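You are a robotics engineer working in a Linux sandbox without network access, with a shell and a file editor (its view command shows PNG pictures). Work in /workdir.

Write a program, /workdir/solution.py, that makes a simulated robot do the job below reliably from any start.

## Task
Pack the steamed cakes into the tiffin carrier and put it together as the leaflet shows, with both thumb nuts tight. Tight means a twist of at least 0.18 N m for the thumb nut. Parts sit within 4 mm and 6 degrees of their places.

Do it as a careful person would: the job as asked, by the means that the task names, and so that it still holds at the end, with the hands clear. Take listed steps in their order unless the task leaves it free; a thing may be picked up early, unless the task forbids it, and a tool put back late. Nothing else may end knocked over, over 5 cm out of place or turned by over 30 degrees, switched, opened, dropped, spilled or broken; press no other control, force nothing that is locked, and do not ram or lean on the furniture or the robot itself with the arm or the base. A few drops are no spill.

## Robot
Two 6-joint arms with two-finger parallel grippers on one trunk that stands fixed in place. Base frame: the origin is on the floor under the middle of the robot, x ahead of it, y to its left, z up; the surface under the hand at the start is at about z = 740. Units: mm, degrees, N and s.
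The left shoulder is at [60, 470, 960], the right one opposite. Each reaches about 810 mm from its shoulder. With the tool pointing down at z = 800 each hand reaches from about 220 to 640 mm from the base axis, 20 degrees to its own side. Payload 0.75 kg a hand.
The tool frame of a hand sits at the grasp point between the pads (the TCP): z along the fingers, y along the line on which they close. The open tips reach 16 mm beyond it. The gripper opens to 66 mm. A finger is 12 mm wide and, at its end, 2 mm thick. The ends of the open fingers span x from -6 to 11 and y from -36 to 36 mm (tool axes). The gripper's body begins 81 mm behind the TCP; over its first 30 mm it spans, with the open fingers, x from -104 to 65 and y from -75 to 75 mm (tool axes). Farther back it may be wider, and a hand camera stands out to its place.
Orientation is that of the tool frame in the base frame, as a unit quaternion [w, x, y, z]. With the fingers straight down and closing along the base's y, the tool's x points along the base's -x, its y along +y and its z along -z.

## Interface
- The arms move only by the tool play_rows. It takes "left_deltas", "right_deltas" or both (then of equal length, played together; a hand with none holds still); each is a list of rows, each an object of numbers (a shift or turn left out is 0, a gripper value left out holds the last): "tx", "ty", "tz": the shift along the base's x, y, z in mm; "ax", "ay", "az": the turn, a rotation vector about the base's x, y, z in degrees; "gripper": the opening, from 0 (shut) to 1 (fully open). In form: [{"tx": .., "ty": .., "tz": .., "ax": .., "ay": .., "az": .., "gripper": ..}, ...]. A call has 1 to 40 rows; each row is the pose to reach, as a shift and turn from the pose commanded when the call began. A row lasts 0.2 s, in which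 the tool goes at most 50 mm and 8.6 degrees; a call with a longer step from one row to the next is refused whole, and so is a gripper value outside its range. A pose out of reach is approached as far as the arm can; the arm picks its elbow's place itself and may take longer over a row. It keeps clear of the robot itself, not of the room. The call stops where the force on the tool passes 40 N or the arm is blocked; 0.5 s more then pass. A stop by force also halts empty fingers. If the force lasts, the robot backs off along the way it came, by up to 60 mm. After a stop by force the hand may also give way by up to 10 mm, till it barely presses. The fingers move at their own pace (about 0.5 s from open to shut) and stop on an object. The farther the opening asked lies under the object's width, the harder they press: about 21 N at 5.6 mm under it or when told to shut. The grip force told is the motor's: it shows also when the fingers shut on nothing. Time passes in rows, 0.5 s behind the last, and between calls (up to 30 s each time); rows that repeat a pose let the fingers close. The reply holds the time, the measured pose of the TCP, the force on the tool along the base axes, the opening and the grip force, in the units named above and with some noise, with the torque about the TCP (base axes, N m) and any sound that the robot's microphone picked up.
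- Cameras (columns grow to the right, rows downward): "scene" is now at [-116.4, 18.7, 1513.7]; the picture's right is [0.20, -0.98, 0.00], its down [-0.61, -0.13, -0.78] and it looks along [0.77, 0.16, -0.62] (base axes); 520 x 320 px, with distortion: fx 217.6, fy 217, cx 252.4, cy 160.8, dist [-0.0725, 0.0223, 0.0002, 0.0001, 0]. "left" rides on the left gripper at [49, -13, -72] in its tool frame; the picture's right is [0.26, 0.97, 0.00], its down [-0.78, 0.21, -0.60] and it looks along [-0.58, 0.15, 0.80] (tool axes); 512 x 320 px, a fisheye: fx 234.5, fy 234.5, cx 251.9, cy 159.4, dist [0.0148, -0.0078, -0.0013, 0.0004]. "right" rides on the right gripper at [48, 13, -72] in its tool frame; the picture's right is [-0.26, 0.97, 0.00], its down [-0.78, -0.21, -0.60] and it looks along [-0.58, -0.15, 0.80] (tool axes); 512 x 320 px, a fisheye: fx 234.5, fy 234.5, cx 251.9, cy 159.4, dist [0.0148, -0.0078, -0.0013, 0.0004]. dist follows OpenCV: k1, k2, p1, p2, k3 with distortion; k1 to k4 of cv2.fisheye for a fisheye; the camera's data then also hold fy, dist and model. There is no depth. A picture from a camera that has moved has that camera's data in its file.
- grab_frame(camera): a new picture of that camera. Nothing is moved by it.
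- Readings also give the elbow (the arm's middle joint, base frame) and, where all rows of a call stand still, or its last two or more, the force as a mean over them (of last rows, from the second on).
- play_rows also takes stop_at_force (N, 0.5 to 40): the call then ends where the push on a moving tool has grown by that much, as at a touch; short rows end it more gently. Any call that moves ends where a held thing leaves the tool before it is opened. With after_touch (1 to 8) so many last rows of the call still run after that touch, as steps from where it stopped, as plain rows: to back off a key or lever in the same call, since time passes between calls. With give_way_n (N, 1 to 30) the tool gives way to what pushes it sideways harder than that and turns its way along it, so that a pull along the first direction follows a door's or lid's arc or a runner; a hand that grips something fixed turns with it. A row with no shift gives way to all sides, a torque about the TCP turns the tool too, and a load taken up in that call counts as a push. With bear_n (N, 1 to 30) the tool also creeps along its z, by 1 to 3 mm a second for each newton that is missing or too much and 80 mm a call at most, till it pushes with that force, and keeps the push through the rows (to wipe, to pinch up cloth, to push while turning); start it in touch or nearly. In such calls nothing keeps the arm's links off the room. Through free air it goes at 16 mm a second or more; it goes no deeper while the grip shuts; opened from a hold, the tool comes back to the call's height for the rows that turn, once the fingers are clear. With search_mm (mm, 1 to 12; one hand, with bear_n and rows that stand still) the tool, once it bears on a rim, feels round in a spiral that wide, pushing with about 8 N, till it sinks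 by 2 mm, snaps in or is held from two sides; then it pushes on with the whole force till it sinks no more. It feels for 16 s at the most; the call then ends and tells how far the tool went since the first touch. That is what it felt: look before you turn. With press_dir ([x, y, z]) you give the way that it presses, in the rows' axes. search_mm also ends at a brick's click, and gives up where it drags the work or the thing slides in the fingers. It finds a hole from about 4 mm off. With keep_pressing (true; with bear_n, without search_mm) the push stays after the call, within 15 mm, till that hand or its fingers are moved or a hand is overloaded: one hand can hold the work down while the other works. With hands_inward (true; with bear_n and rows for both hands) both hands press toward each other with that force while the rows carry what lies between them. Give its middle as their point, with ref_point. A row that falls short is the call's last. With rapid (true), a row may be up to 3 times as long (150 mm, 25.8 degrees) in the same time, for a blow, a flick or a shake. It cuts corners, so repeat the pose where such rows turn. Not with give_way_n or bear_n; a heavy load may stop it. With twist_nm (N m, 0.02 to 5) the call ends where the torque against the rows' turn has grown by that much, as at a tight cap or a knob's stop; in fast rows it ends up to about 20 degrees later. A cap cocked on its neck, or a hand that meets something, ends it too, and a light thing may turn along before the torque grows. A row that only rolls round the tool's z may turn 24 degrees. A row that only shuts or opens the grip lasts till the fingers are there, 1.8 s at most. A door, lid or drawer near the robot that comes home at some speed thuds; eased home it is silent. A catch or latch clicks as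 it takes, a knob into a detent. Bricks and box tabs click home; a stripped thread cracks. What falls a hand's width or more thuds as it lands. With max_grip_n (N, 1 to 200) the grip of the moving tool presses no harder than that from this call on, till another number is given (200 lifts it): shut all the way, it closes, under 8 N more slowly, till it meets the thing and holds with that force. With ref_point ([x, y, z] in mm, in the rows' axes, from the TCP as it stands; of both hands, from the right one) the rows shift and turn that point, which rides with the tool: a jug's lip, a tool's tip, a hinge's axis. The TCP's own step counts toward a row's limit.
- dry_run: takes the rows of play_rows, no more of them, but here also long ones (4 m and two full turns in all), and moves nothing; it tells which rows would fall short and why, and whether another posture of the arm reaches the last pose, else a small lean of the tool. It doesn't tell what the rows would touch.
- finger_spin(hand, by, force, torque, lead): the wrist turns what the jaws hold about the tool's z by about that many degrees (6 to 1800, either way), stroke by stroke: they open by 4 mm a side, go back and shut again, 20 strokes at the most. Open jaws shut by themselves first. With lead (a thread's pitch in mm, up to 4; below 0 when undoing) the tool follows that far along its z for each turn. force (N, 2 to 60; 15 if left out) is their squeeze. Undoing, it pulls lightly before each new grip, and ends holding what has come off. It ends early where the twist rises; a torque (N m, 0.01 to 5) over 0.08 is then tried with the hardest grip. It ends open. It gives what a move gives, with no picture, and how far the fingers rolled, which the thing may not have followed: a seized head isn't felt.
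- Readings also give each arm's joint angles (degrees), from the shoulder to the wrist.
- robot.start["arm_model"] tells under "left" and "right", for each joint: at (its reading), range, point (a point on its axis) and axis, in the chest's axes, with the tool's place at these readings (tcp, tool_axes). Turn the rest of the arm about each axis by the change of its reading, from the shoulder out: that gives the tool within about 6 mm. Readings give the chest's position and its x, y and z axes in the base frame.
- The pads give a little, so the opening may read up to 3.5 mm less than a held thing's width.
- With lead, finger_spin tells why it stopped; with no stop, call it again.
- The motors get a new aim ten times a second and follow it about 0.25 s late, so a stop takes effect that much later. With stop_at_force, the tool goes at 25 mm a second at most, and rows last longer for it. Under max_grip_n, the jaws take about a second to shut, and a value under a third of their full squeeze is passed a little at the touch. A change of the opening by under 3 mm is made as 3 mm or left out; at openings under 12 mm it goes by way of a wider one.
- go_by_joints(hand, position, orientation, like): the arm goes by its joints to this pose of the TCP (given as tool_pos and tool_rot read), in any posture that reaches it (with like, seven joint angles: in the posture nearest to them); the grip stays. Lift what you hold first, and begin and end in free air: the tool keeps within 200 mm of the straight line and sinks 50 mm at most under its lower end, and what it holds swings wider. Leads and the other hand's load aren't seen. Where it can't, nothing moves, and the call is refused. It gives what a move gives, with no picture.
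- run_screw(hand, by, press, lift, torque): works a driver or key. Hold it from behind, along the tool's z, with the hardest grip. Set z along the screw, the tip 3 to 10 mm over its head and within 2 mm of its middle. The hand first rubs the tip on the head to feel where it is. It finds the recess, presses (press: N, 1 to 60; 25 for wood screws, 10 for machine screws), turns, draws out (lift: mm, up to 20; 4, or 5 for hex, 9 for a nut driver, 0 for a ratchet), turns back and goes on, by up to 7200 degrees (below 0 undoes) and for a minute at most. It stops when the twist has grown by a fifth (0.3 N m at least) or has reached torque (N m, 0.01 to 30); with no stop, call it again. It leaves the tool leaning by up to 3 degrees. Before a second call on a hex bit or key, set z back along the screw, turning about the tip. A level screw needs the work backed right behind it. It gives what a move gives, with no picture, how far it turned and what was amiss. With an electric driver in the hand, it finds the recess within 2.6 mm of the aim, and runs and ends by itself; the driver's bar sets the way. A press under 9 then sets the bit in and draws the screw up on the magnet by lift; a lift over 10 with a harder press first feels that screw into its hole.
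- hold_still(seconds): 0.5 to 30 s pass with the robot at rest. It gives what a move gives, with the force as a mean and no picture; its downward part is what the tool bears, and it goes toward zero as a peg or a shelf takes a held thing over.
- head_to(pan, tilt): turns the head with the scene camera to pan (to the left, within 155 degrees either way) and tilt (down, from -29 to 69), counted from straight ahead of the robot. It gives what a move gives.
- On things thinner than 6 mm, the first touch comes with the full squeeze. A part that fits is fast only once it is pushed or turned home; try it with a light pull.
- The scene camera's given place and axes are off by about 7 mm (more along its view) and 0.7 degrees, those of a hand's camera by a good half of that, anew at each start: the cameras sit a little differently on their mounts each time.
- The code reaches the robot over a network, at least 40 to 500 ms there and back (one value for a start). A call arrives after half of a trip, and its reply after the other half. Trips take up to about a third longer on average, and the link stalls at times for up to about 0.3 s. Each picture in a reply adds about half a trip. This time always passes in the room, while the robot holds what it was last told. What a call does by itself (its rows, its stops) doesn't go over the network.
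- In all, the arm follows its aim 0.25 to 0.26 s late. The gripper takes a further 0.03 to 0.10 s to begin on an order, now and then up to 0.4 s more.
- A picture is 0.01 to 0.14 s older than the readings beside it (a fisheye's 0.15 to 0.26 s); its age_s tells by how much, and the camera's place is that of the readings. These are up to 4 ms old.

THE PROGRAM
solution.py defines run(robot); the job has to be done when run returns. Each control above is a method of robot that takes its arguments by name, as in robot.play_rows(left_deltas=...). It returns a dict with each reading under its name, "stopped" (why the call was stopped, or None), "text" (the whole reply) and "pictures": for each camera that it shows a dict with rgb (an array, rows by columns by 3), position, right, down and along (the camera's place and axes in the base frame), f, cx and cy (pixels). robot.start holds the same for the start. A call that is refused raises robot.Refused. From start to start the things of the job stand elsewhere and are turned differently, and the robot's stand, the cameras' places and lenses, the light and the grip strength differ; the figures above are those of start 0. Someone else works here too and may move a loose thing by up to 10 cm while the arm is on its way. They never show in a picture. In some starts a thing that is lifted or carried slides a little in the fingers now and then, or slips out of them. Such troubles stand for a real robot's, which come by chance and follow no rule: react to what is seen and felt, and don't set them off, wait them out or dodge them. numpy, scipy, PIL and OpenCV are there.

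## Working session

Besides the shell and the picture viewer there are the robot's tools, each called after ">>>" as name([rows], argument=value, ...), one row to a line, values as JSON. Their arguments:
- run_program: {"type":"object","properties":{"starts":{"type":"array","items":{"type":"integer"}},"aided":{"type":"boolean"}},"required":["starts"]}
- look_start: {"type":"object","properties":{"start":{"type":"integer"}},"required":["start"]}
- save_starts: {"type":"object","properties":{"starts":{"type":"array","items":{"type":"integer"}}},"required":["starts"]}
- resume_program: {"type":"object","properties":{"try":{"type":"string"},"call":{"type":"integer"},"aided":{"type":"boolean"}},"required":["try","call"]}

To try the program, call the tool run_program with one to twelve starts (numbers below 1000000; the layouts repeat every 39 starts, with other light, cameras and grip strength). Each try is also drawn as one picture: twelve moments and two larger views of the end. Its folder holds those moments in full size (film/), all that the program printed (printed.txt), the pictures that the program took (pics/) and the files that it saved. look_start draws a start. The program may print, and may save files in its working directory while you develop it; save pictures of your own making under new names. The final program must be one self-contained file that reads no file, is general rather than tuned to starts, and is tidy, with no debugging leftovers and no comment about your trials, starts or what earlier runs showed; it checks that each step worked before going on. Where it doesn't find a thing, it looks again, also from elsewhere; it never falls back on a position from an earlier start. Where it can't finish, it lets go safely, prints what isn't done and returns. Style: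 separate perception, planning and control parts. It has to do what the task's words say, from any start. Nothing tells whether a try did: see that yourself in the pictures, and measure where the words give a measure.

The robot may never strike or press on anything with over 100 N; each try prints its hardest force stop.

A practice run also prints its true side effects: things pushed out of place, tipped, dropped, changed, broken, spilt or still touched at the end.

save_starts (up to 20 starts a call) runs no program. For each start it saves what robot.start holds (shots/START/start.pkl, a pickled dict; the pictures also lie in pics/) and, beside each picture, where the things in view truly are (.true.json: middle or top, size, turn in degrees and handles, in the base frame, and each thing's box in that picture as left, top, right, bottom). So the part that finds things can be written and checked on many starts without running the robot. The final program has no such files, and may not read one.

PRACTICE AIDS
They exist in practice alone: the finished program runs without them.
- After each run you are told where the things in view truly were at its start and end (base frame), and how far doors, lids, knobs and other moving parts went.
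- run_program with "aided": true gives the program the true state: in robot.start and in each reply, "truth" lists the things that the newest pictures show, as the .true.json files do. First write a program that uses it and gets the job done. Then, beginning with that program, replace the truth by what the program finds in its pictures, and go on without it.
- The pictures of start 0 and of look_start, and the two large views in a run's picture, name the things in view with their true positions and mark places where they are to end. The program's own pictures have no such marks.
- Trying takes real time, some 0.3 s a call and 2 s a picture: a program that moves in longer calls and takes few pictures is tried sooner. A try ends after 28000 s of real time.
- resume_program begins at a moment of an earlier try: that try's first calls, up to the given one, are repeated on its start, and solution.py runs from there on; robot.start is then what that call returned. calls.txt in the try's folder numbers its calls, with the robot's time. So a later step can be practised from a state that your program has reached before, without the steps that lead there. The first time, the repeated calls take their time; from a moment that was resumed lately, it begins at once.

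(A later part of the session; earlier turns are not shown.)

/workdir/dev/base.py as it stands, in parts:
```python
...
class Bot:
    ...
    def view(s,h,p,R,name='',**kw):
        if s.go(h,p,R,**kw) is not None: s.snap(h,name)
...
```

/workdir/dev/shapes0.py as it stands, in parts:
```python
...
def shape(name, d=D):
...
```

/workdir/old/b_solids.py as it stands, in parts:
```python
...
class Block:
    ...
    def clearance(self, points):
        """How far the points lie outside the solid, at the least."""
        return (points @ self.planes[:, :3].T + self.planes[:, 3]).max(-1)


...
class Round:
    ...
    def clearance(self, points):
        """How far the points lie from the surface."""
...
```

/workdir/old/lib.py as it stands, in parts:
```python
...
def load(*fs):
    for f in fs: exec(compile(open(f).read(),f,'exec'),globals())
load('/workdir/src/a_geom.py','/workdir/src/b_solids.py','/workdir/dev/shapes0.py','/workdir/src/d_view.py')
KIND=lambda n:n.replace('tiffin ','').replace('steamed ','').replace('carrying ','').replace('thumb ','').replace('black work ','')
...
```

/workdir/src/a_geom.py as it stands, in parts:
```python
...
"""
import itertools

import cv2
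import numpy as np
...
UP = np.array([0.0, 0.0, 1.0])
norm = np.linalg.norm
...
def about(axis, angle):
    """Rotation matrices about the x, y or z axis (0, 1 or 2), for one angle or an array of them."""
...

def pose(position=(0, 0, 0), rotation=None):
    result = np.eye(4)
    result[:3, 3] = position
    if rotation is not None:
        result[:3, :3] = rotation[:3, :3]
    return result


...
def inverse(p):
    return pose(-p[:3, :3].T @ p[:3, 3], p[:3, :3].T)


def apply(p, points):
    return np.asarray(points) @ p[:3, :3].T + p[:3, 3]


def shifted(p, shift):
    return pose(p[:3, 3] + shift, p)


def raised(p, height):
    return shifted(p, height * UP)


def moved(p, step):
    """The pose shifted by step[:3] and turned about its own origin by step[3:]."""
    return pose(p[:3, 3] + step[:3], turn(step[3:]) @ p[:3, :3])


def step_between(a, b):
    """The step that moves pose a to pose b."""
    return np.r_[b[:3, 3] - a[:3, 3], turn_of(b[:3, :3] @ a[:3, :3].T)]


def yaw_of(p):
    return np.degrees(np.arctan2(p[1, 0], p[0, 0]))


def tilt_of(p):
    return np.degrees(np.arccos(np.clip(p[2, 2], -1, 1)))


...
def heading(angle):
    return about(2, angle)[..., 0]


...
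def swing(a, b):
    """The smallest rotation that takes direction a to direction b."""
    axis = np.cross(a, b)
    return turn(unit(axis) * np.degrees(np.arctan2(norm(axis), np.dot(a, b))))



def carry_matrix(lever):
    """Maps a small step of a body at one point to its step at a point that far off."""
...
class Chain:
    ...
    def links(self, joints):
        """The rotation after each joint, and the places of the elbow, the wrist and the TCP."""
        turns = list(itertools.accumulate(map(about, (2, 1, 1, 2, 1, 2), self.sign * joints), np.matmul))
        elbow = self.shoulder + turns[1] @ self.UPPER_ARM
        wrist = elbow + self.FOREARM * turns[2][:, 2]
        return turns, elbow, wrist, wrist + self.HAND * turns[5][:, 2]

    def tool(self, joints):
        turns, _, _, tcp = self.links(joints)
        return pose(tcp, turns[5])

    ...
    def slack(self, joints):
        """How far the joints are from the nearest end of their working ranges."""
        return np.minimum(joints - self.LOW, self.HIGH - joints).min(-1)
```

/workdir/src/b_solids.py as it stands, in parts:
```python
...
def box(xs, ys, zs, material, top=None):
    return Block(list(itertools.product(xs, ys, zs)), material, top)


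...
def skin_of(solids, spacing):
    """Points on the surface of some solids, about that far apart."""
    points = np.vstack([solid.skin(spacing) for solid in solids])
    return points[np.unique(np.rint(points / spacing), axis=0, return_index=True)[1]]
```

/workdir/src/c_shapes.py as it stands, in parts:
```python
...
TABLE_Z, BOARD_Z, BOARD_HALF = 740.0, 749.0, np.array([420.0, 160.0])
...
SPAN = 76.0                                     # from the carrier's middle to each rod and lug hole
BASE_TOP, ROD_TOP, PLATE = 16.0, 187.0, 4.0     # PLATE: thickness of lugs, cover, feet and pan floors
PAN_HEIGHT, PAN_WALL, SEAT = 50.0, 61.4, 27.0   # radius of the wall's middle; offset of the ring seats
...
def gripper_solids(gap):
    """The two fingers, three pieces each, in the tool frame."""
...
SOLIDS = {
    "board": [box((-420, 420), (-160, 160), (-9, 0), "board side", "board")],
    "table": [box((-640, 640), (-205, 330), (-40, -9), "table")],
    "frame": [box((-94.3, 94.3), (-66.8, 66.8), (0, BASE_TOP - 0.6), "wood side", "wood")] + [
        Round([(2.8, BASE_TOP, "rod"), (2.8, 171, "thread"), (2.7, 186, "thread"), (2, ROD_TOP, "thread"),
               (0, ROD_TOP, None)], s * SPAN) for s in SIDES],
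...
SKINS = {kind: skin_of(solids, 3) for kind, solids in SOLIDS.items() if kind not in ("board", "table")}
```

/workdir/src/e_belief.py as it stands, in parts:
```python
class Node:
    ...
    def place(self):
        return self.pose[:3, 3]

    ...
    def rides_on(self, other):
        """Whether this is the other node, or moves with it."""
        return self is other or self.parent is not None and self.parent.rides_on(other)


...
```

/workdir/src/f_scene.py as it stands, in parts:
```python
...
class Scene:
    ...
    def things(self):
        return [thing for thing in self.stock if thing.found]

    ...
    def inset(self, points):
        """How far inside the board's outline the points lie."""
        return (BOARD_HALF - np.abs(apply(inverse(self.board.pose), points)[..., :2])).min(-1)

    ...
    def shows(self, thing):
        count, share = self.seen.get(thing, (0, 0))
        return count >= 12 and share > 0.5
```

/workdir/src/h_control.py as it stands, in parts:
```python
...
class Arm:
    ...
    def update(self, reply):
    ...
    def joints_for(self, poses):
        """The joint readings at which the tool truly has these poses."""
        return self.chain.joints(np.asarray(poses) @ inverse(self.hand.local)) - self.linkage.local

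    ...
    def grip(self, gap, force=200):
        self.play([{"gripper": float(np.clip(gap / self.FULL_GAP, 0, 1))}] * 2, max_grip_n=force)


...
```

```bash
cd /workdir && cp -r src old/src_v3 && python3 - <<'E'
import pickle
s=pickle.load(open('shots/0/start.pkl','rb'))
print(s['arm_model']['left'])
E
cat runs/010_start21/printed.txt | cut -c1-260; cat runs/010_start14/printed.txt | cut -c1-400
```

```text
{'at': [60.02, 13.19, 0.01, 69.56, 0.05, 98.47, 59.79], 'range': [[-175.0, 175.0], [-104.0, 70.0], [0.0, 0.0], [2.0, 178.0], [-175.0, 175.0], [-105.0, 126.0], [-175.0, 175.0]], 'point': [[60.0, 470.0, -48.0], [60.0, 470.0, 0.0], [60.0, 470.0, 0.0], [123.2, 360.5, 278.5], [222.3, 188.6, 303.8], [271.9, 102.7, 316.4], [270.7, 104.6, 211.7]], 'axis': [[0.0, 0.0, -1.0], [0.8662, 0.4997, 0.0], [0.0, 0.0, 0.0], [0.8662, 0.4997, 0.0], [-0.4957, 0.8593, -0.1263], [0.8663, 0.4996, -0.0008], [0.0113, -0.018, 0.9998]], 'slides': [False, False, False, False, False, False, False], 'tcp': [269.7, 106.3, 116.7], 'tool_axes': [[-0.9999, 0.0032, 0.0106], [0.0034, 0.9998, 0.0179], [-0.0105, 0.018, -0.9998]]}
wall start 2370.7826092243195
  [0] look 0.4s [] 
  [0] look 0.3s [] 
board [493.9 306.  749. ]
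  [3] look 0.2s [] 
  [5] look 0.2s [] 
  [8] look 0.4s [('nut', 90, 0.99)] BAD [('board', 266, 0.17)]
err [-0.5  0.  -0.7  0.1  0.2  0.1]
gap 24.7
  [13] look 0.4s [('nut', 61, 0.69)] BAD [('green cake', 24, 0.42)]
in hand [-0.8  0.4 21.4] [  0.4   0.1 -57. ]
  [15] look 0.1s [('nut', 60, 0.93)] 
  [21] look 0.2s [('nut', 60, 0.95)] BAD [('green pan', 115, 0.53)]
nut [1.3 0.8 8.1] tilt 0.7 [3.5, -0.1, 1.2] [0.0, 0.11, -0.01] 24.7 j6 108.4 z 965.3640369847936 t 33.8
nut [-0.3 -0.   3. ] tilt 0.1 [-10.2, 3.2, -2.4] [-0.07, -0.08, -0.01] 24.7 j6 108.4 z 960.3208499354274 t 36.5
  [25] look 0.2s [('nut', 62, 1.0)] BAD [('green pan', 97, 0.53)]
nut [1.6 0.5 0.1] tilt 0.9 [3.0, -0.4, 9.0] [-0.03, 0.25, 0.0] 24.7 j6 108.4 z 957.2420384779662 t 38.5
  [27] look 0.3s [('nut', 59, 0.69)] BAD [('frame', 174, 0.51), ('green pan', 116, 0.32), ('yellow pan', 43, 0.07), ('cover', 16, 0.44), ('nut', 34, 0.21), ('board', 115, 0.38)]
nut [ 1.6 -0.2  3.3] tilt 2.4 [-7.4, 0.9, 4.6] [-0.05, 0.01, 0.11] 24.7 j6 -67.1 z 956.5244765050417 t 42.7
time_s: 42.7 | left_tool_pos: [552.5, 380.4, 955.6] | left_tool_rot: [0.002, 0.618, 0.786, -0.021] | left_ft_force: [-7.4, 0.9, 4.6] | left_torque: [-0.05, 0.01, 0.11] | left_finger_gap: 24.7 | left_grip_force: 32.4 | left joints allow a turn about the tool's 
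  [28] SOUND ['heard: thud']
[-2.2  1.6 -6.1]
  [33] look 0.3s [('nut', 0, 0.0)] BAD [('green cake', 30, 0.03)]
nut [ 1.5 -0.2  2.9] tilt 2.2 [-2.2, 0.7, 6.3] [-0.05, 0.07, 0.12] 0.0 j6 -66.4 z 952.9419504334859 t 51.8
[-2.8 -4.2 -6.4]
  [39] look 0.3s [('nut', 0, 0.0)] BAD [('green cake', 25, 0.08)]
nut [ 1.5 -0.2  2.9] tilt 2.1 [-9.1, 1.8, 3.3] [-0.06, -0.09, 0.09] 0.0 j6 -66.1 z 953.3154111594469 t 61.1
[-1.2 -6.7 -7.1]
  [45] look 0.3s [('nut', 20, 0.15)] BAD [('green cake', 9, 0.0), ('nut', 20, 0.15)]
nut [ 1.5 -0.2  2.9] tilt 2.1 [-13.0, 1.3, 3.8] [-0.08, -0.11, 0.15] 0.0 j6 -66.2 z 943.7477693324614 t 72.3
[  4.7   3.7 -12.4]
  [51] look 0.2s [('nut', 0, 0.0)] BAD [('frame', 180, 0.03), ('green cake', 26, 0.0), ('pink cake', 45, 0.44), ('handle', 224, 0.49)]
nut [ 1.5 -0.1  2.8] tilt 2.1 [-8.4, 0.2, 5.2] [0.04, -0.17, 0.2] 0.0 j6 -67.3 z 939.3886682734963 t 82.7
[  4.3   6.7 -10.4]
  [57] look 0.2s [('nut', 0, 0.0)] BAD [('frame', 169, 0.11), ('green cake', 29, 0.1), ('pink cake', 42, 0.5), ('handle', 233, 0.24)]
nut [ 1.5 -0.1  2.7] tilt 2.0 [-4.2, 0.8, 0.4] [-0.01, 0.08, 0.05] 0.0 j6 -67.4 z 931.9542187208134 t 92.7
[-1.8 -5.6 -0.5]
  [64] look 0.3s [('nut', 89, 0.07)] BAD [('frame', 98, 0.07), ('handle', 183, 0.27), ('nut', 89, 0.07)]
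nut [ 1.5 -0.1  2.6] tilt 2.0 [-11.7, 2.9, -3.1] [-0.08, -0.1, -0.08] 40.0 j6 108.5 z 990.4136541233971 t 102.6
[([727.0, 394.0, 747.0], 10.0, 180), ([379.0, 242.0, 756.0], 164.0, 0)]
real 116.62022590637207 robot 102.6 wall end 2487.4028384685516
wall start 2370.932909011841
  [0] look 0.4s [] 
  [0] look 0.3s [] 
board [444.7 285.  749. ]
  [3] look 0.2s [] 
  [5] look 0.1s [] 
  [7] look 0.2s [('brown cake', 134, 0.78)] 
err [-0.9  0.9  0.2 -0.2  0.1 -0.1]
time_s: 17.5 | left_tool_pos: [466.5, 631.5, 773.7] | left_tool_rot: [-0.009, -0.566, 0.825, 0.009] | left_ft_force: [-0.6, -0.1, 1.0] | left_mean force: [-2.45, -1.26, 0.33] | left_torque: [0.04, 0.01, 0.05] | left_finger_gap: 35.2 | left_grip_force: 1.2 | left joints allow a turn about the tool's z of: [220.0, -120.0]
  [11] look 0.2s [('brown cake', 120, 0.6)] 
in hand [ 1.4  0.1 27.6] [ -0.1   0.5 -57. ] time_s: 19.5 | left_tool_pos: [467.3, 632.6, 848.9] | left_tool_rot: [-0.011, -0.566, 0.824, 0.012] | left_ft_force: [1.8, 0.7, -1.4] | left_torque: [0.05, -0.01, 0.01] | left_finger_gap: 35.2 | left_grip_force: 3.0 | left joints allow a turn about the tool's z of: [220.0, -120.0]
  [13] look 0.2s [('brown cake', 112, 0.49)] BAD [('brown cake', 112, 0.49)]
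cake [ 4.9  0.8 72.1] [0.3 0.4 0.3] tilt 0.8 [5.6, 1.1, -2.1] 35.2
  [18] look 0.2s [('brown cake', 112, 0.41)] BAD [('brown cake', 112, 0.41)]
cake [-0.1  0.  12.7] [0.3 0.3 0.3] tilt 0.2 [2.6, 1.0, -1.3] 35.2
  [20] look 0.1s [('brown cake', 112, 0.42)] BAD [('brown cake', 112, 0.42)]
cake [1.4 0.2 2.1] [0.3 0.3 0.3] tilt 0.5 [0.3, 1.2, 1.3] 35.2
time_s: 31.6 | left_tool_pos: [369.1, 530.8, 782.0] | left_tool_rot: [-0.006, -0.563, 0.827, 0.012] | left_ft_force: [0.6, -0.3, 0.1] | left_mean force: [0.42, -0.86, 0.95] | left_torque: [0.01, -0.02, 0.0] | left_finger_gap: 44.2 | left_grip_force: 0.1 | left joints allow a turn about the tool's z of: [230.0, -110.0]
  [23] look 0.3s [('brown cake', 127, 0.75)] BAD [('pink pan', 485, 0.08)]
cake [1.5 4.5 1.5] [0.6 0.5 0.6] tilt 4.2 [3.5, 2.5, -2.7] 44.2
[([369.0, 537.0, 772.0], -176.0, 0), ([554.0, -115.0, 768.0], -143.0, 0)] [([372.0, 510.0, 774.0], -82.0, 0)]
real 43.66718912124634 robot 33.4 wall end 2414.6001012325287
```

```bash
cd /workdir && python3 - <<'E'
import re
p='src/a_geom.py'; s=open(p).read()
s=s.replace('''import itertools

import cv2''','''import functools
import itertools
from collections import namedtuple

import cv2''')
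s=s.replace('''def pose(position=(0, 0, 0), rotation=None):
    result = np.eye(4)
    result[:3, 3] = position
    if rotation is not None:
        result[:3, :3] = rotation[:3, :3]
    return result
''','''def pose(position=(0, 0, 0), rotation=np.eye(3)):
    """A pose, or an array of poses from arrays of positions or rotations."""
    result = np.zeros(np.broadcast_shapes(np.shape(position)[:-1], rotation.shape[:-2]) + (4, 4))
    result[..., :3, :3], result[..., :3, 3], result[..., 3, 3] = rotation[..., :3, :3], position, 1
    return result
''')
s=s.replace('''    return np.asarray(points) @ p[:3, :3].T + p[:3, 3]
''','''    """Moves points by a pose, or a list of points by each of an array of poses."""
    return np.asarray(points) @ np.swapaxes(p[..., :3, :3], -1, -2) + (p[:3, 3] if p.ndim == 2 else p[..., None, :3, 3])
''')
s=s.replace('''    return pose(p[:3, 3] + shift, p)
''','''    return pose(p[..., :3, 3] + shift, p)
''')
s=s.replace('''    return shifted(p, height * UP)
''','''    return shifted(p, np.multiply.outer(height, UP))
''')
s=s.replace('''np.clip(p[2, 2], -1, 1)''','''np.clip(p[..., 2, 2], -1, 1)''')
s=s.replace('''np.dot(a, b))))



def''','''np.dot(a, b))))


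def''')
s=s.replace('''        turns = list(itertools.accumulate(map(about, (2, 1, 1, 2, 1, 2), self.sign * joints), np.matmul))
        elbow = self.shoulder + turns[1] @ self.UPPER_ARM
        wrist = elbow + self.FOREARM * turns[2][:, 2]
        return turns, elbow, wrist, wrist + self.HAND * turns[5][:, 2]
''','''        angles = np.moveaxis(self.sign * joints, -1, 0)
        turns = list(itertools.accumulate(map(about, (2, 1, 1, 2, 1, 2), angles), np.matmul))
        elbow = self.shoulder + turns[1] @ self.UPPER_ARM
        wrist = elbow + self.FOREARM * turns[2][..., 2]
        return turns, elbow, wrist, wrist + self.HAND * turns[5][..., 2]
''')
s=s.replace('''        """How far the joints are from the nearest end of their working ranges."""
        return np.minimum(joints - self.LOW, self.HIGH - joints).min(-1)
''','''        """How far each joint is from the nearer end of its working range."""
        return np.minimum(joints - self.LOW, self.HIGH - joints)

''')
open(p,'w').write(s)
E
cat > src/g_plan.py <<'E'


# ======================================================================================
# Planning: grasps, free space, ways, and where to put things down
# ======================================================================================

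DOWN = np.diag([-1.0, 1.0, -1.0])
BACK_OFF = pose((0, 0, -45))        # from a grasp to where the hand takes its last look
LIFT = 30.0
MOST_LEAN = 46.0

Grip = namedtuple("Grip", "opening release least most force")
GRIPS = {"pan": Grip(30, 20, 1, 9, 200), "cover": Grip(46, 34, 15, 24, 200), "handle": Grip(42, 30, 11, 20, 200),
         "nut": Grip(46, 34, 21, 28, 200), "cake": Grip(60, 48, 29, 44, 4)}
Seat = namedtuple("Seat", "parent local")
Transfer = namedtuple("Transfer", "cost arm grasp goal seat")


def tool_turn(yaw, lean=0.0):
    """The tool pointing down with its camera side at yaw + 180; a lean swings its body to that side."""
    return about(2, yaw) @ about(1, -np.asarray(lean)) @ DOWN


def spun(count):
    """That many poses, turned evenly about z."""
    return pose(rotation=about(2, np.arange(count) * 360 / count))


def grasp_table(family):
    """Tool poses in a thing's own frame, and what each costs when the thing is to be fitted with it.

    Parts with lugs are best held so that the camera sees the holes.
    """
    def at(height, yaw, lean, depth=8, side=3):
        return pose(height * UP, tool_turn(yaw, lean)) @ pose((-side, 0, -depth))

    if family == "pan":
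        table = [(pose(PAN_WALL * heading(s * angle) + 42 * UP, tool_turn(s * (angle + 90), lean)),
                  ((angle - 38) / 20) ** 2 + ((lean + 33) / 11) ** 2 if angle < 80 and lean < 0 else np.inf)
                 for s in SIDES for angle in (38, 55, 72, 90, 115, 142) for lean in (-42, -30, -15, 0, 25)]
    elif family == "cover":
        table = [(at(15.5, yaw, lean), ((yaw - 90) / 35) ** 2 + ((lean + 15) / 25) ** 2)
                 for yaw in range(0, 180, 15) for lean in (-36, -24, -12, 0, 15, 30)]
    elif family == "handle":
        table = [(at(51, 0, lean), ((lean + 30) / 15) ** 2) for lean in (-42, -32, -22, -10, 0, 15, 30)]
    elif family == "nut":
        table = [(at(9.5, 0, lean, 12, 2 * (lean != 0)), np.inf if lean else 0) for lean in range(-135, 136, 9)]
    else:
        table = [(at(23, 0, lean), ((lean + 8) / 30) ** 2 if abs(lean) < 45 else np.inf) for lean in range(-132, 133, 11)]
    return tuple(np.array(column) for column in zip(*table))


GRASPS = {family: grasp_table(family) for family in GRIPS}


def steady_pose(thing):
    """The thing's pose; for a round one, without the turn about its own axis that no picture shows."""
    return pose(thing.place, swing(UP, thing.pose[:3, 2])) if thing.small else thing.pose


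def entry_height(thing, seat):
    """How far over its seat a thing meets the tips of the rods, or a cake the rim of its pan."""
    if thing.family == "cake":
        return PAN_HEIGHT - PLATE
    return ROD_TOP - seat.local[2, 3] - (PAN_HEIGHT - PLATE) * (thing.family == "pan")


def hover_height(thing, seat):
    """How far over its seat a thing is clear of the carrier."""
    return entry_height(thing, seat) + (PAN_HEIGHT + 10 if thing.family == "pan" else 18)


@functools.lru_cache(maxsize=None)
def hand_points(name, gap):
    """Points on a hand in its tool frame, and how much room each needs besides."""
    fingers = gripper_solids(gap)
    near, far = skin_of(fingers, 4), skin_of(fingers, 9)
    side = -13 if name == "left" else 13
    body = skin_of([box((-25, 25), (-75, 75), (-111, -81), "robot"), box((-104, -25), (-25, 25), (-150, -100), "robot"),
                    box((25, 65), (side - 20, side + 20), (-111, -60), "robot")], 11)
    points = np.vstack([near[near[:, 2] > -14], far[far[:, 2] <= -14]])
    return np.vstack([points, body]), np.r_[np.zeros(len(points)), np.full(len(body), 4.0)]


@functools.lru_cache(maxsize=None)
def coarse_skin(kind):
    return skin_of(SOLIDS[kind], 7)


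class Space:
    """The free space over the table, leaving out one thing and what rides on it."""

    ENOUGH, LIMB = 24.0, 42.0

    def __init__(self, scene, ignored=None):
        self.to_board = inverse(scene.board.pose)
        others = [thing for thing in scene.things[2:] if not thing.rides_on(ignored)]
        self.points = np.vstack([apply(thing.pose, SKINS[thing.kind]) for thing in others] + [np.zeros((1, 3))])
        self.tree = cKDTree(self.points, balanced_tree=False, compact_nodes=False)

    def distance(self, points, within, floor=True):
        """From each point to the nearest thing, the leaflet behind the board, or the floor under it."""
        x, y, z = np.moveaxis(apply(self.to_board, points), -1, 0)
        result = np.minimum(self.tree.query(points, distance_upper_bound=within)[0], within)
        result = np.minimum(result, np.maximum.reduce([195 - y, np.abs(x) - 340, z - 260]))
        beside = np.maximum(np.abs(x) - BOARD_HALF[0], np.abs(y) - BOARD_HALF[1])
        return np.minimum(result, 1.6 * (z + np.clip(beside - 3, 0, BOARD_Z - TABLE_Z))) if floor else result

    def room(self, arm, poses, gap, load=None):
        """The least clearance of the arm, and of the thing it holds, at each of these tool poses."""
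        points, needs = hand_points(arm.name, round(gap))
        if load is not None:
            extra = apply(load.local, coarse_skin(load.kind))
            points, needs = np.vstack([points, extra]), np.r_[needs, np.zeros(len(extra))]
        _, elbow, wrist, tcp = arm.chain.links(arm.chain.joints(poses))
        limb = np.concatenate([np.linspace(elbow, wrist, 9), np.linspace(wrist, (wrist + 1.5 * tcp) / 2.5, 6)[:4]])
        return np.minimum((self.distance(apply(poses, points), self.ENOUGH + 4) - needs).min(-1),
                          self.distance(limb, self.ENOUGH + self.LIMB).min(0) - self.LIMB).clip(None, self.ENOUGH)


def crowding(room):
    """What it costs to work with so little clearance."""
    return 36 / room - 36 / Space.ENOUGH if room > 2 else np.inf


def strain(arm, poses):
    """What each tool pose costs for being near the ends of the joints' ranges; inf beyond them."""
    joints = arm.joints_for(poses)
    slack = arm.chain.slack(joints)
    lean = 180 - tilt_of(poses)
    cost = 3 * (np.maximum(1 - slack / 20, 0) ** 2).sum(-1) + (joints[..., 3] / 70) ** 2 + (lean / 40) ** 4
    return np.where((slack.min(-1) < 0) | (lean > MOST_LEAN), np.inf, cost)


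def travel(arm, poses):
    """A small cost for the time that it takes to get to each pose."""
    return np.abs((arm.joints_for(poses) - arm.linkage.joints) * [2, 2, 2, 1, 1, 1]).max(-1) / 200


def cheapest(bounds, extra, patience=150):
    """The least sum of a bound and its extra cost, and its index; extras are worked out only as needed."""
    best = np.inf, None
    for count, flat in enumerate(np.argsort(bounds, axis=None)[:10 * patience]):
        index = np.unravel_index(flat, bounds.shape)
        if bounds[index] >= best[0] or count > patience and best[1] is not None:
            break
        cost = bounds[index] + extra(*index)
        if cost < best[0]:
            best = cost, index
    return best


def easing(length):
    """The shares of a move done after each row, for one that would take so many rows at full speed."""
    count = int(length) + (3 if length > 1 else 1)
    speeds = np.minimum(np.minimum(np.arange(count), np.arange(count)[::-1]) + 0.6, 1.3) if count > 4 else np.ones(count)
    return np.cumsum(speeds) / speeds.sum()


def glide(a, b, pace=1.0):
    """The poses of a straight move, one a row."""
    step = step_between(a, b)
    return np.array([moved(a, share * step) for share in easing(max(norm(step[:3]) / 36, norm(step[3:]) / 6.5) / pace)])


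def step_sizes(poses):
    """The shift and the turn from each pose to the next."""
    cosine = ((poses[1:, :3, :3] * poses[:-1, :3, :3]).sum((1, 2)) - 1) / 2
    return norm(np.diff(poses[:, :3, 3], axis=0), axis=1), np.degrees(np.arccos(np.clip(cosine, -1, 1)))


def clear_way(scene, arm, target, gap):
    """The poses, one a row, of the lowest way to the target that keeps clear of everything; None if there is none."""
    space, chain, ends = Space(scene, arm.held), arm.chain, np.array([arm.pose, target])
    best = -np.inf, None, None
    for height in [0, *np.arange(ends[:, 2, 3].min() + 30, 1110, 30)]:
        rises = np.maximum(height - ends[:, 2, 3], 0)
        up, down = (chain.joints(raised(end, np.linspace(0, rise, int(rise / 15) + 1 + (rise > 0))))
                    for end, rise in zip(ends, rises))
        up, down = (leg.clip(np.minimum(chain.LOW, leg[0]), np.maximum(chain.HIGH, leg[0])) for leg in (up, down))
        count = int(np.abs((up[-1] - down[-1]) / [2, 2, 3, 5, 5, 8]).max()) + 2
        joints = np.vstack([up[:-1], np.linspace(up[-1], down[-1], count), down[-2::-1]])
        poses = chain.tool(joints)
        room, (shifts, turns) = space.room(arm, poses, gap, arm.held), step_sizes(poses)
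        gone = np.r_[0, np.cumsum(shifts + turns)]
        wanted = np.minimum(np.minimum(room[0] + 0.08 * gone, room[-1] + 0.08 * (gone[-1] - gone)), 22) - 3
        spare = (room - wanted).min()
        if spare > best[0] + 0.5:
            speeds = np.clip(1.5 * np.minimum(room[1:], room[:-1]), 12, 36)
            best = spare, joints, np.r_[0, np.cumsum(np.maximum(shifts / speeds, turns / 6.5) + 1e-6)]
        if spare >= 0:
            break
    spare, joints, rows = best
    if spare < -12:
        return None
    return chain.tool(np.column_stack([np.interp(rows[-1] * easing(rows[-1]), rows, angles) for angles in joints.T]))


class Mover:
    """Weighs the ways in which one arm can take one thing and set it down."""

    def __init__(self, space, arm, thing, rng):
        self.space, self.arm, self.thing, self.grip = space, arm, thing, GRIPS[thing.family]
        self.spins = spun(24 if thing.small else 2)
        if arm.held is thing:
            self.grasps = self.takes = inverse(thing.local)[None]
            self.fit_costs = self.take_costs = np.zeros(1)
            if thing.family in ("nut", "cake") and 180 - tilt_of(self.grasps[0]) > (8 if thing.family == "nut" else 52):
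                self.fit_costs = np.full(1, np.inf)
        else:
            self.grasps, self.fit_costs = GRASPS[thing.family]
            self.take_costs, self.takes = self.weigh_takes(rng)

    def approach_strain(self, poses):
        return np.maximum.reduce([strain(self.arm, p) for p in (poses, poses @ BACK_OFF, raised(poses, LIFT))])

    def weigh_takes(self, rng):
        """For each grasp the cost of taking the thing where it is, and the grasp as it is best turned."""
        takes = self.spins @ self.grasps[:, None]
        poses = steady_pose(self.thing) @ takes
        bounds = self.approach_strain(poses) + travel(self.arm, poses) + (poses[..., 2, 1] / 0.3) ** 2 * self.thing.small
        bounds += rng.uniform(0, self.thing.failures, bounds.shape)

        def extra(at):
            return crowding(self.space.room(self.arm, np.array([at, at @ pose((0, 0, -22)), at @ BACK_OFF, raised(at, LIFT)]),
                                            self.grip.opening).min())

        found = [cheapest(row, lambda k: extra(options[k]), 8) for row, options in zip(bounds, poses)]
        return np.array([cost for cost, _ in found]), np.array([row[index or 0] for row, (_, index) in zip(takes, found)])

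    def column_strain(self, poses, height):
        return np.maximum(strain(self.arm, poses), strain(self.arm, raised(poses, height)))

    def column_crowding(self, at, height):
        heights = np.linspace(0, height ** 0.5, 3 + int(height / 40)) ** 2
        return crowding(self.space.room(self.arm, raised(at, heights), self.grip.release).min())

    def seat_goals(self, seat):
        """The poses in which the thing sits right, and the tool's for each grasp and each of those."""
        goals = seat.parent.pose @ seat.local @ spun(36 if self.thing.small else 2)
        return goals, goals @ self.grasps[:, None]

    def fit(self, seat):
        """The best transfer straight to the seat."""
        goals, poses = self.seat_goals(seat)
        height = hover_height(self.thing, seat)
        bounds = (self.take_costs + self.fit_costs)[:, None] + self.column_strain(poses, height)
        bounds += travel(self.arm, poses) * (self.arm.held is self.thing)
        cost, index = cheapest(bounds, lambda g, k: self.column_crowding(poses[g, k], height), 300)
        return Transfer(cost, self.arm, self.takes[index[0]], goals[index[1]], seat) if index else None

    def onward_costs(self, rests, seat):
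        """Roughly what it would cost to fit the thing from each of these poses."""
        grasps, costs = GRASPS[self.thing.family]
        if seat is not None:
            poses = seat.parent.pose @ seat.local @ self.spins @ grasps[:, None]
            costs = costs + self.column_strain(poses, hover_height(self.thing, seat)).min(1)
        usable = np.isfinite(costs)
        poses = rests[:, None, None] @ (self.spins[::2 if self.thing.small else 1, None] @ grasps[usable])
        costs = (self.approach_strain(poses) + costs[usable]).min((1, 2), initial=np.inf)
        return np.minimum(costs, 25 + np.abs(norm(rests[:, :2, 3] - self.arm.chain.shoulder[:2], axis=1) - 450) / 10)

    def resting_poses(self):
        """Poses on a flat floor to let the thing go in, with their costs: a tipped thing may be left to rock or lie."""
        tips = {0: 0.0}
        if self.thing.small and (tilt_of(self.thing.pose) > 38 or self.arm.held is self.thing):
            lying = 80 if self.thing.family == "cake" else 90
            tips.update({s * tip: cost for s in SIDES for tip, cost in ((9, 1.5), (18, 5), (lying, 30))})
        poses = pose(rotation=about(1, np.array(list(tips))))
        points = apply(poses, SKINS[self.thing.kind])
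        return shifted(poses, -points.mean(1) * [1, 1, 0] - points.min(1) * UP), np.array(list(tips.values()))

    def park(self, spots, spot_costs):
        """The best transfer to one of these upright poses on the board."""
        rests, rest_costs = self.resting_poses()
        usable = np.flatnonzero(np.isfinite(self.take_costs))
        goals = (spots[:, None, None] @ (self.spins[::2 if self.thing.small else 1, None] @ rests)).reshape(-1, 4, 4)
        costs = (spot_costs[:, None, None] + np.zeros((len(goals) // len(spots) // len(rests), 1)) + rest_costs).ravel()
        poses = goals @ self.grasps[usable, None]
        bounds = self.take_costs[usable, None] + costs + self.column_strain(poses, 2 * LIFT)
        bounds += travel(self.arm, poses) * (self.arm.held is self.thing)
        cost, index = cheapest(bounds, lambda g, k: self.column_crowding(poses[g, k], 2 * LIFT))
        return Transfer(cost, self.arm, self.takes[usable[index[0]]], goals[index[1]], None) if index else None


def free_spots(scene, space, thing, keep_out):
    """Upright poses on the board in which the thing would stand free, and a cost for near neighbours."""
    grid = np.array(list(itertools.product(np.arange(-410, 411, 10.0), np.arange(-150, 151, 10.0), [0])))
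    places = apply(scene.board.pose, grid)
    taken = cKDTree(np.vstack([space.points[::3, :2], keep_out]))
    body = {"pan": 64, "cover": 64, "handle": 11, "cake": 22, "nut": 13}[thing.family]
    places = places[(taken.query(places[:, :2])[0] > body + 7) & (scene.inset(places) > min(body + 12, 50))]
    spots = pose(places[:, None], about(2, np.arange(0, 180, 180 if thing.small else 15))).reshape(-1, 4, 4)
    room = taken.query(spots[:, :2, 3])[0] - body
    if not thing.small:
        ends = apply(spots, [(s * x, 0, 0) for s in SIDES for x in (26, 52, 78)])
        room = np.minimum(room, taken.query(ends[..., :2])[0].min(1) - 14)
        room = np.where(scene.inset(ends).min(1) > (5 if thing.family == "handle" else -30), room, 0)
    return spots[room > 7], 60 / room[room > 7]


class Planner:
    """Decides on the next transfer, on where the frame is to stand, and on where to look from."""

    def __init__(self, scene):
        self.scene, self.arms, self.fitter = scene, scene.rig.arms, scene.rig.left
        self.rng = np.random.default_rng(0)

    def transfer(self, thing, seat=None, keep_out=np.zeros((0, 2))):
        """The next transfer that gets a thing to its seat, by way of a spot on the board if need be.

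        Without a seat, it gets the thing away from the keep_out points.
        """
        space = Space(self.scene, thing)
        fitter = Mover(space, self.fitter, thing, self.rng)
        holder = next((arm for arm in self.arms if arm.held is thing), None)
        upright = holder is not None or thing.family != "nut" or tilt_of(thing.pose) < 8
        options = [fitter.fit(seat)] if seat and upright and holder in (None, self.fitter) else []
        if not any(option and option.cost < (30 if holder else 14) for option in options):
            spots, costs = free_spots(self.scene, space, thing, keep_out)
            costs = costs + norm(spots[:, :3, 3] - thing.place, axis=1) / 250 + 3
            for arm in [holder] if holder else self.arms:
                mover = fitter if arm is self.fitter else Mover(space, arm, thing, self.rng)
                if len(spots) and np.isfinite(mover.take_costs).any():
                    near = self.shortlist(spots, costs, arm)
                    options.append(mover.park(spots[near], costs[near] + fitter.onward_costs(spots[near], seat)))
        return min(filter(None, options), key=lambda option: option.cost, default=None)

    def shortlist(self, spots, costs, arm):
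        """The indices of some good spots, well apart, in reach of this arm and of the one that fits things."""
        for user in (arm, self.fitter):
            reach = norm(spots[:, :2, 3] - user.chain.shoulder[:2], axis=1)
            costs = costs + (np.maximum(reach - 540, 0) / 50) ** 2 + (np.maximum(330 - reach, 0) / 50) ** 2
        marks = np.c_[spots[:, :2, 3], 25 * (spots[:, :2, 0] @ [1, 1j]).__pow__(2).view(float).reshape(-1, 2)]
        chosen = []
        while len(chosen) < 30 and np.isfinite(costs).any():
            chosen.append(costs.argmin())
            costs = np.where(norm(marks - marks[chosen[-1]], axis=1) < 22, np.inf, costs)
        return chosen

    def site(self, fixed):
        """Where the frame should stand for the fitting arm to turn both nuts.

        Gives that pose, the things in the way there (none of the fixed ones), and the ground it passes over.
        """
        frame, shoulder = self.scene.frame, self.fitter.chain.shoulder
        steps = np.array(list(itertools.product(np.arange(-195, 61, 15), np.arange(-60, 391, 15), (0, -15, 15, -30, 30))))
        sites = pose(frame.place + steps * [1, 1, 0], about(2, yaw_of(frame.pose) + steps[:, 2]))
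        reach = norm(apply(sites, [(s * SPAN, 0, 0) for s in SIDES])[..., :2] - shoulder[:2], axis=2)
        corners = apply(sites, list(itertools.product((-94, 94), (-67, 67), [0])))
        bounds = (np.maximum(reach.max(1) - 525, 0) / 10) ** 2 + (np.maximum(380 - reach.min(1), 0) / 20) ** 2
        bounds += (np.minimum(self.scene.inset(corners).min(1), 0) / 8) ** 2 + (np.minimum(sites[:, 1, 3] - 250, 0) / 40) ** 2
        bounds += 2 * steps.any(1) + norm(steps[:, :2], axis=1) / 120 + (steps[:, 2] / 15) ** 2
        loose = [thing for thing in self.scene.things[2:] if not thing.rides_on(frame)]
        trees = [cKDTree(apply(thing.pose, coarse_skin(thing.kind))[:, :2]) for thing in loose]
        sole = np.array(list(itertools.product(np.linspace(-94, 94, 17), np.linspace(-67, 67, 13), [0])))

        def passage(k):
            ground = apply(glide(frame.pose, sites[k]), sole)[..., :2]
            ground = ground[norm(ground[..., None, :] - frame.place[:2], axis=-1)[..., 0] >= 0]
            fresh = (np.abs(apply(inverse(frame.pose), np.c_[ground, np.zeros(len(ground))])[:, :2]) > [97, 70]).any(1)
            return ground, [tree.query(ground[fresh], distance_upper_bound=40)[0].min(initial=40) for tree in trees]

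        def extra(k):
            return sum((np.inf if thing in fixed else 3 if thing.small else 5) if gap < 12 else 15 / gap - 15 / 40
                       for thing, gap in zip(loose, passage(k)[1]))

        _, index = cheapest(bounds, extra, 600)
        ground, gaps = passage(index)
        return sites[index], [thing for thing, gap in zip(loose, gaps) if gap < 12], ground

    def viewpoint(self, point, height, arms=None, whim=0.0):
        """An arm, and a pose at least that high from which its camera has the point in view."""
        space, best = Space(self.scene), (np.inf, None, None)
        turns = tool_turn(np.arange(0, 360, 20)[:, None, None], np.array([-25, -10, 5, 20])[:, None])
        sights = turns[..., :3, 2] * np.cos(np.radians([8, 22]))[:, None] - turns[..., :3, 0] * np.sin(np.radians([8, 22]))[:, None]
        for arm in arms or self.arms:
            mounts = turns @ arm.told_mount[:3, 3]
            distance = (height + mounts[..., 2] - point[2]) / -sights[..., 2]
            poses = pose(point - distance[..., None] * sights - mounts, turns)
            bounds = strain(arm, poses) + 2 * travel(arm, poses) + distance / 60 + self.rng.uniform(0, whim, distance.shape)
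            cost, index = cheapest(bounds, lambda *k: 3 * crowding(space.room(arm, poses[k][None], arm.gap)[0]), 30)
            if cost < best[0]:
                best = cost, arm, poses[index]
        return best[1:]

    def rest_pose(self, arm):
        return pose(arm.chain.shoulder + [270, 0, 70], tool_turn(0))
E
```

```text
(no output)
```

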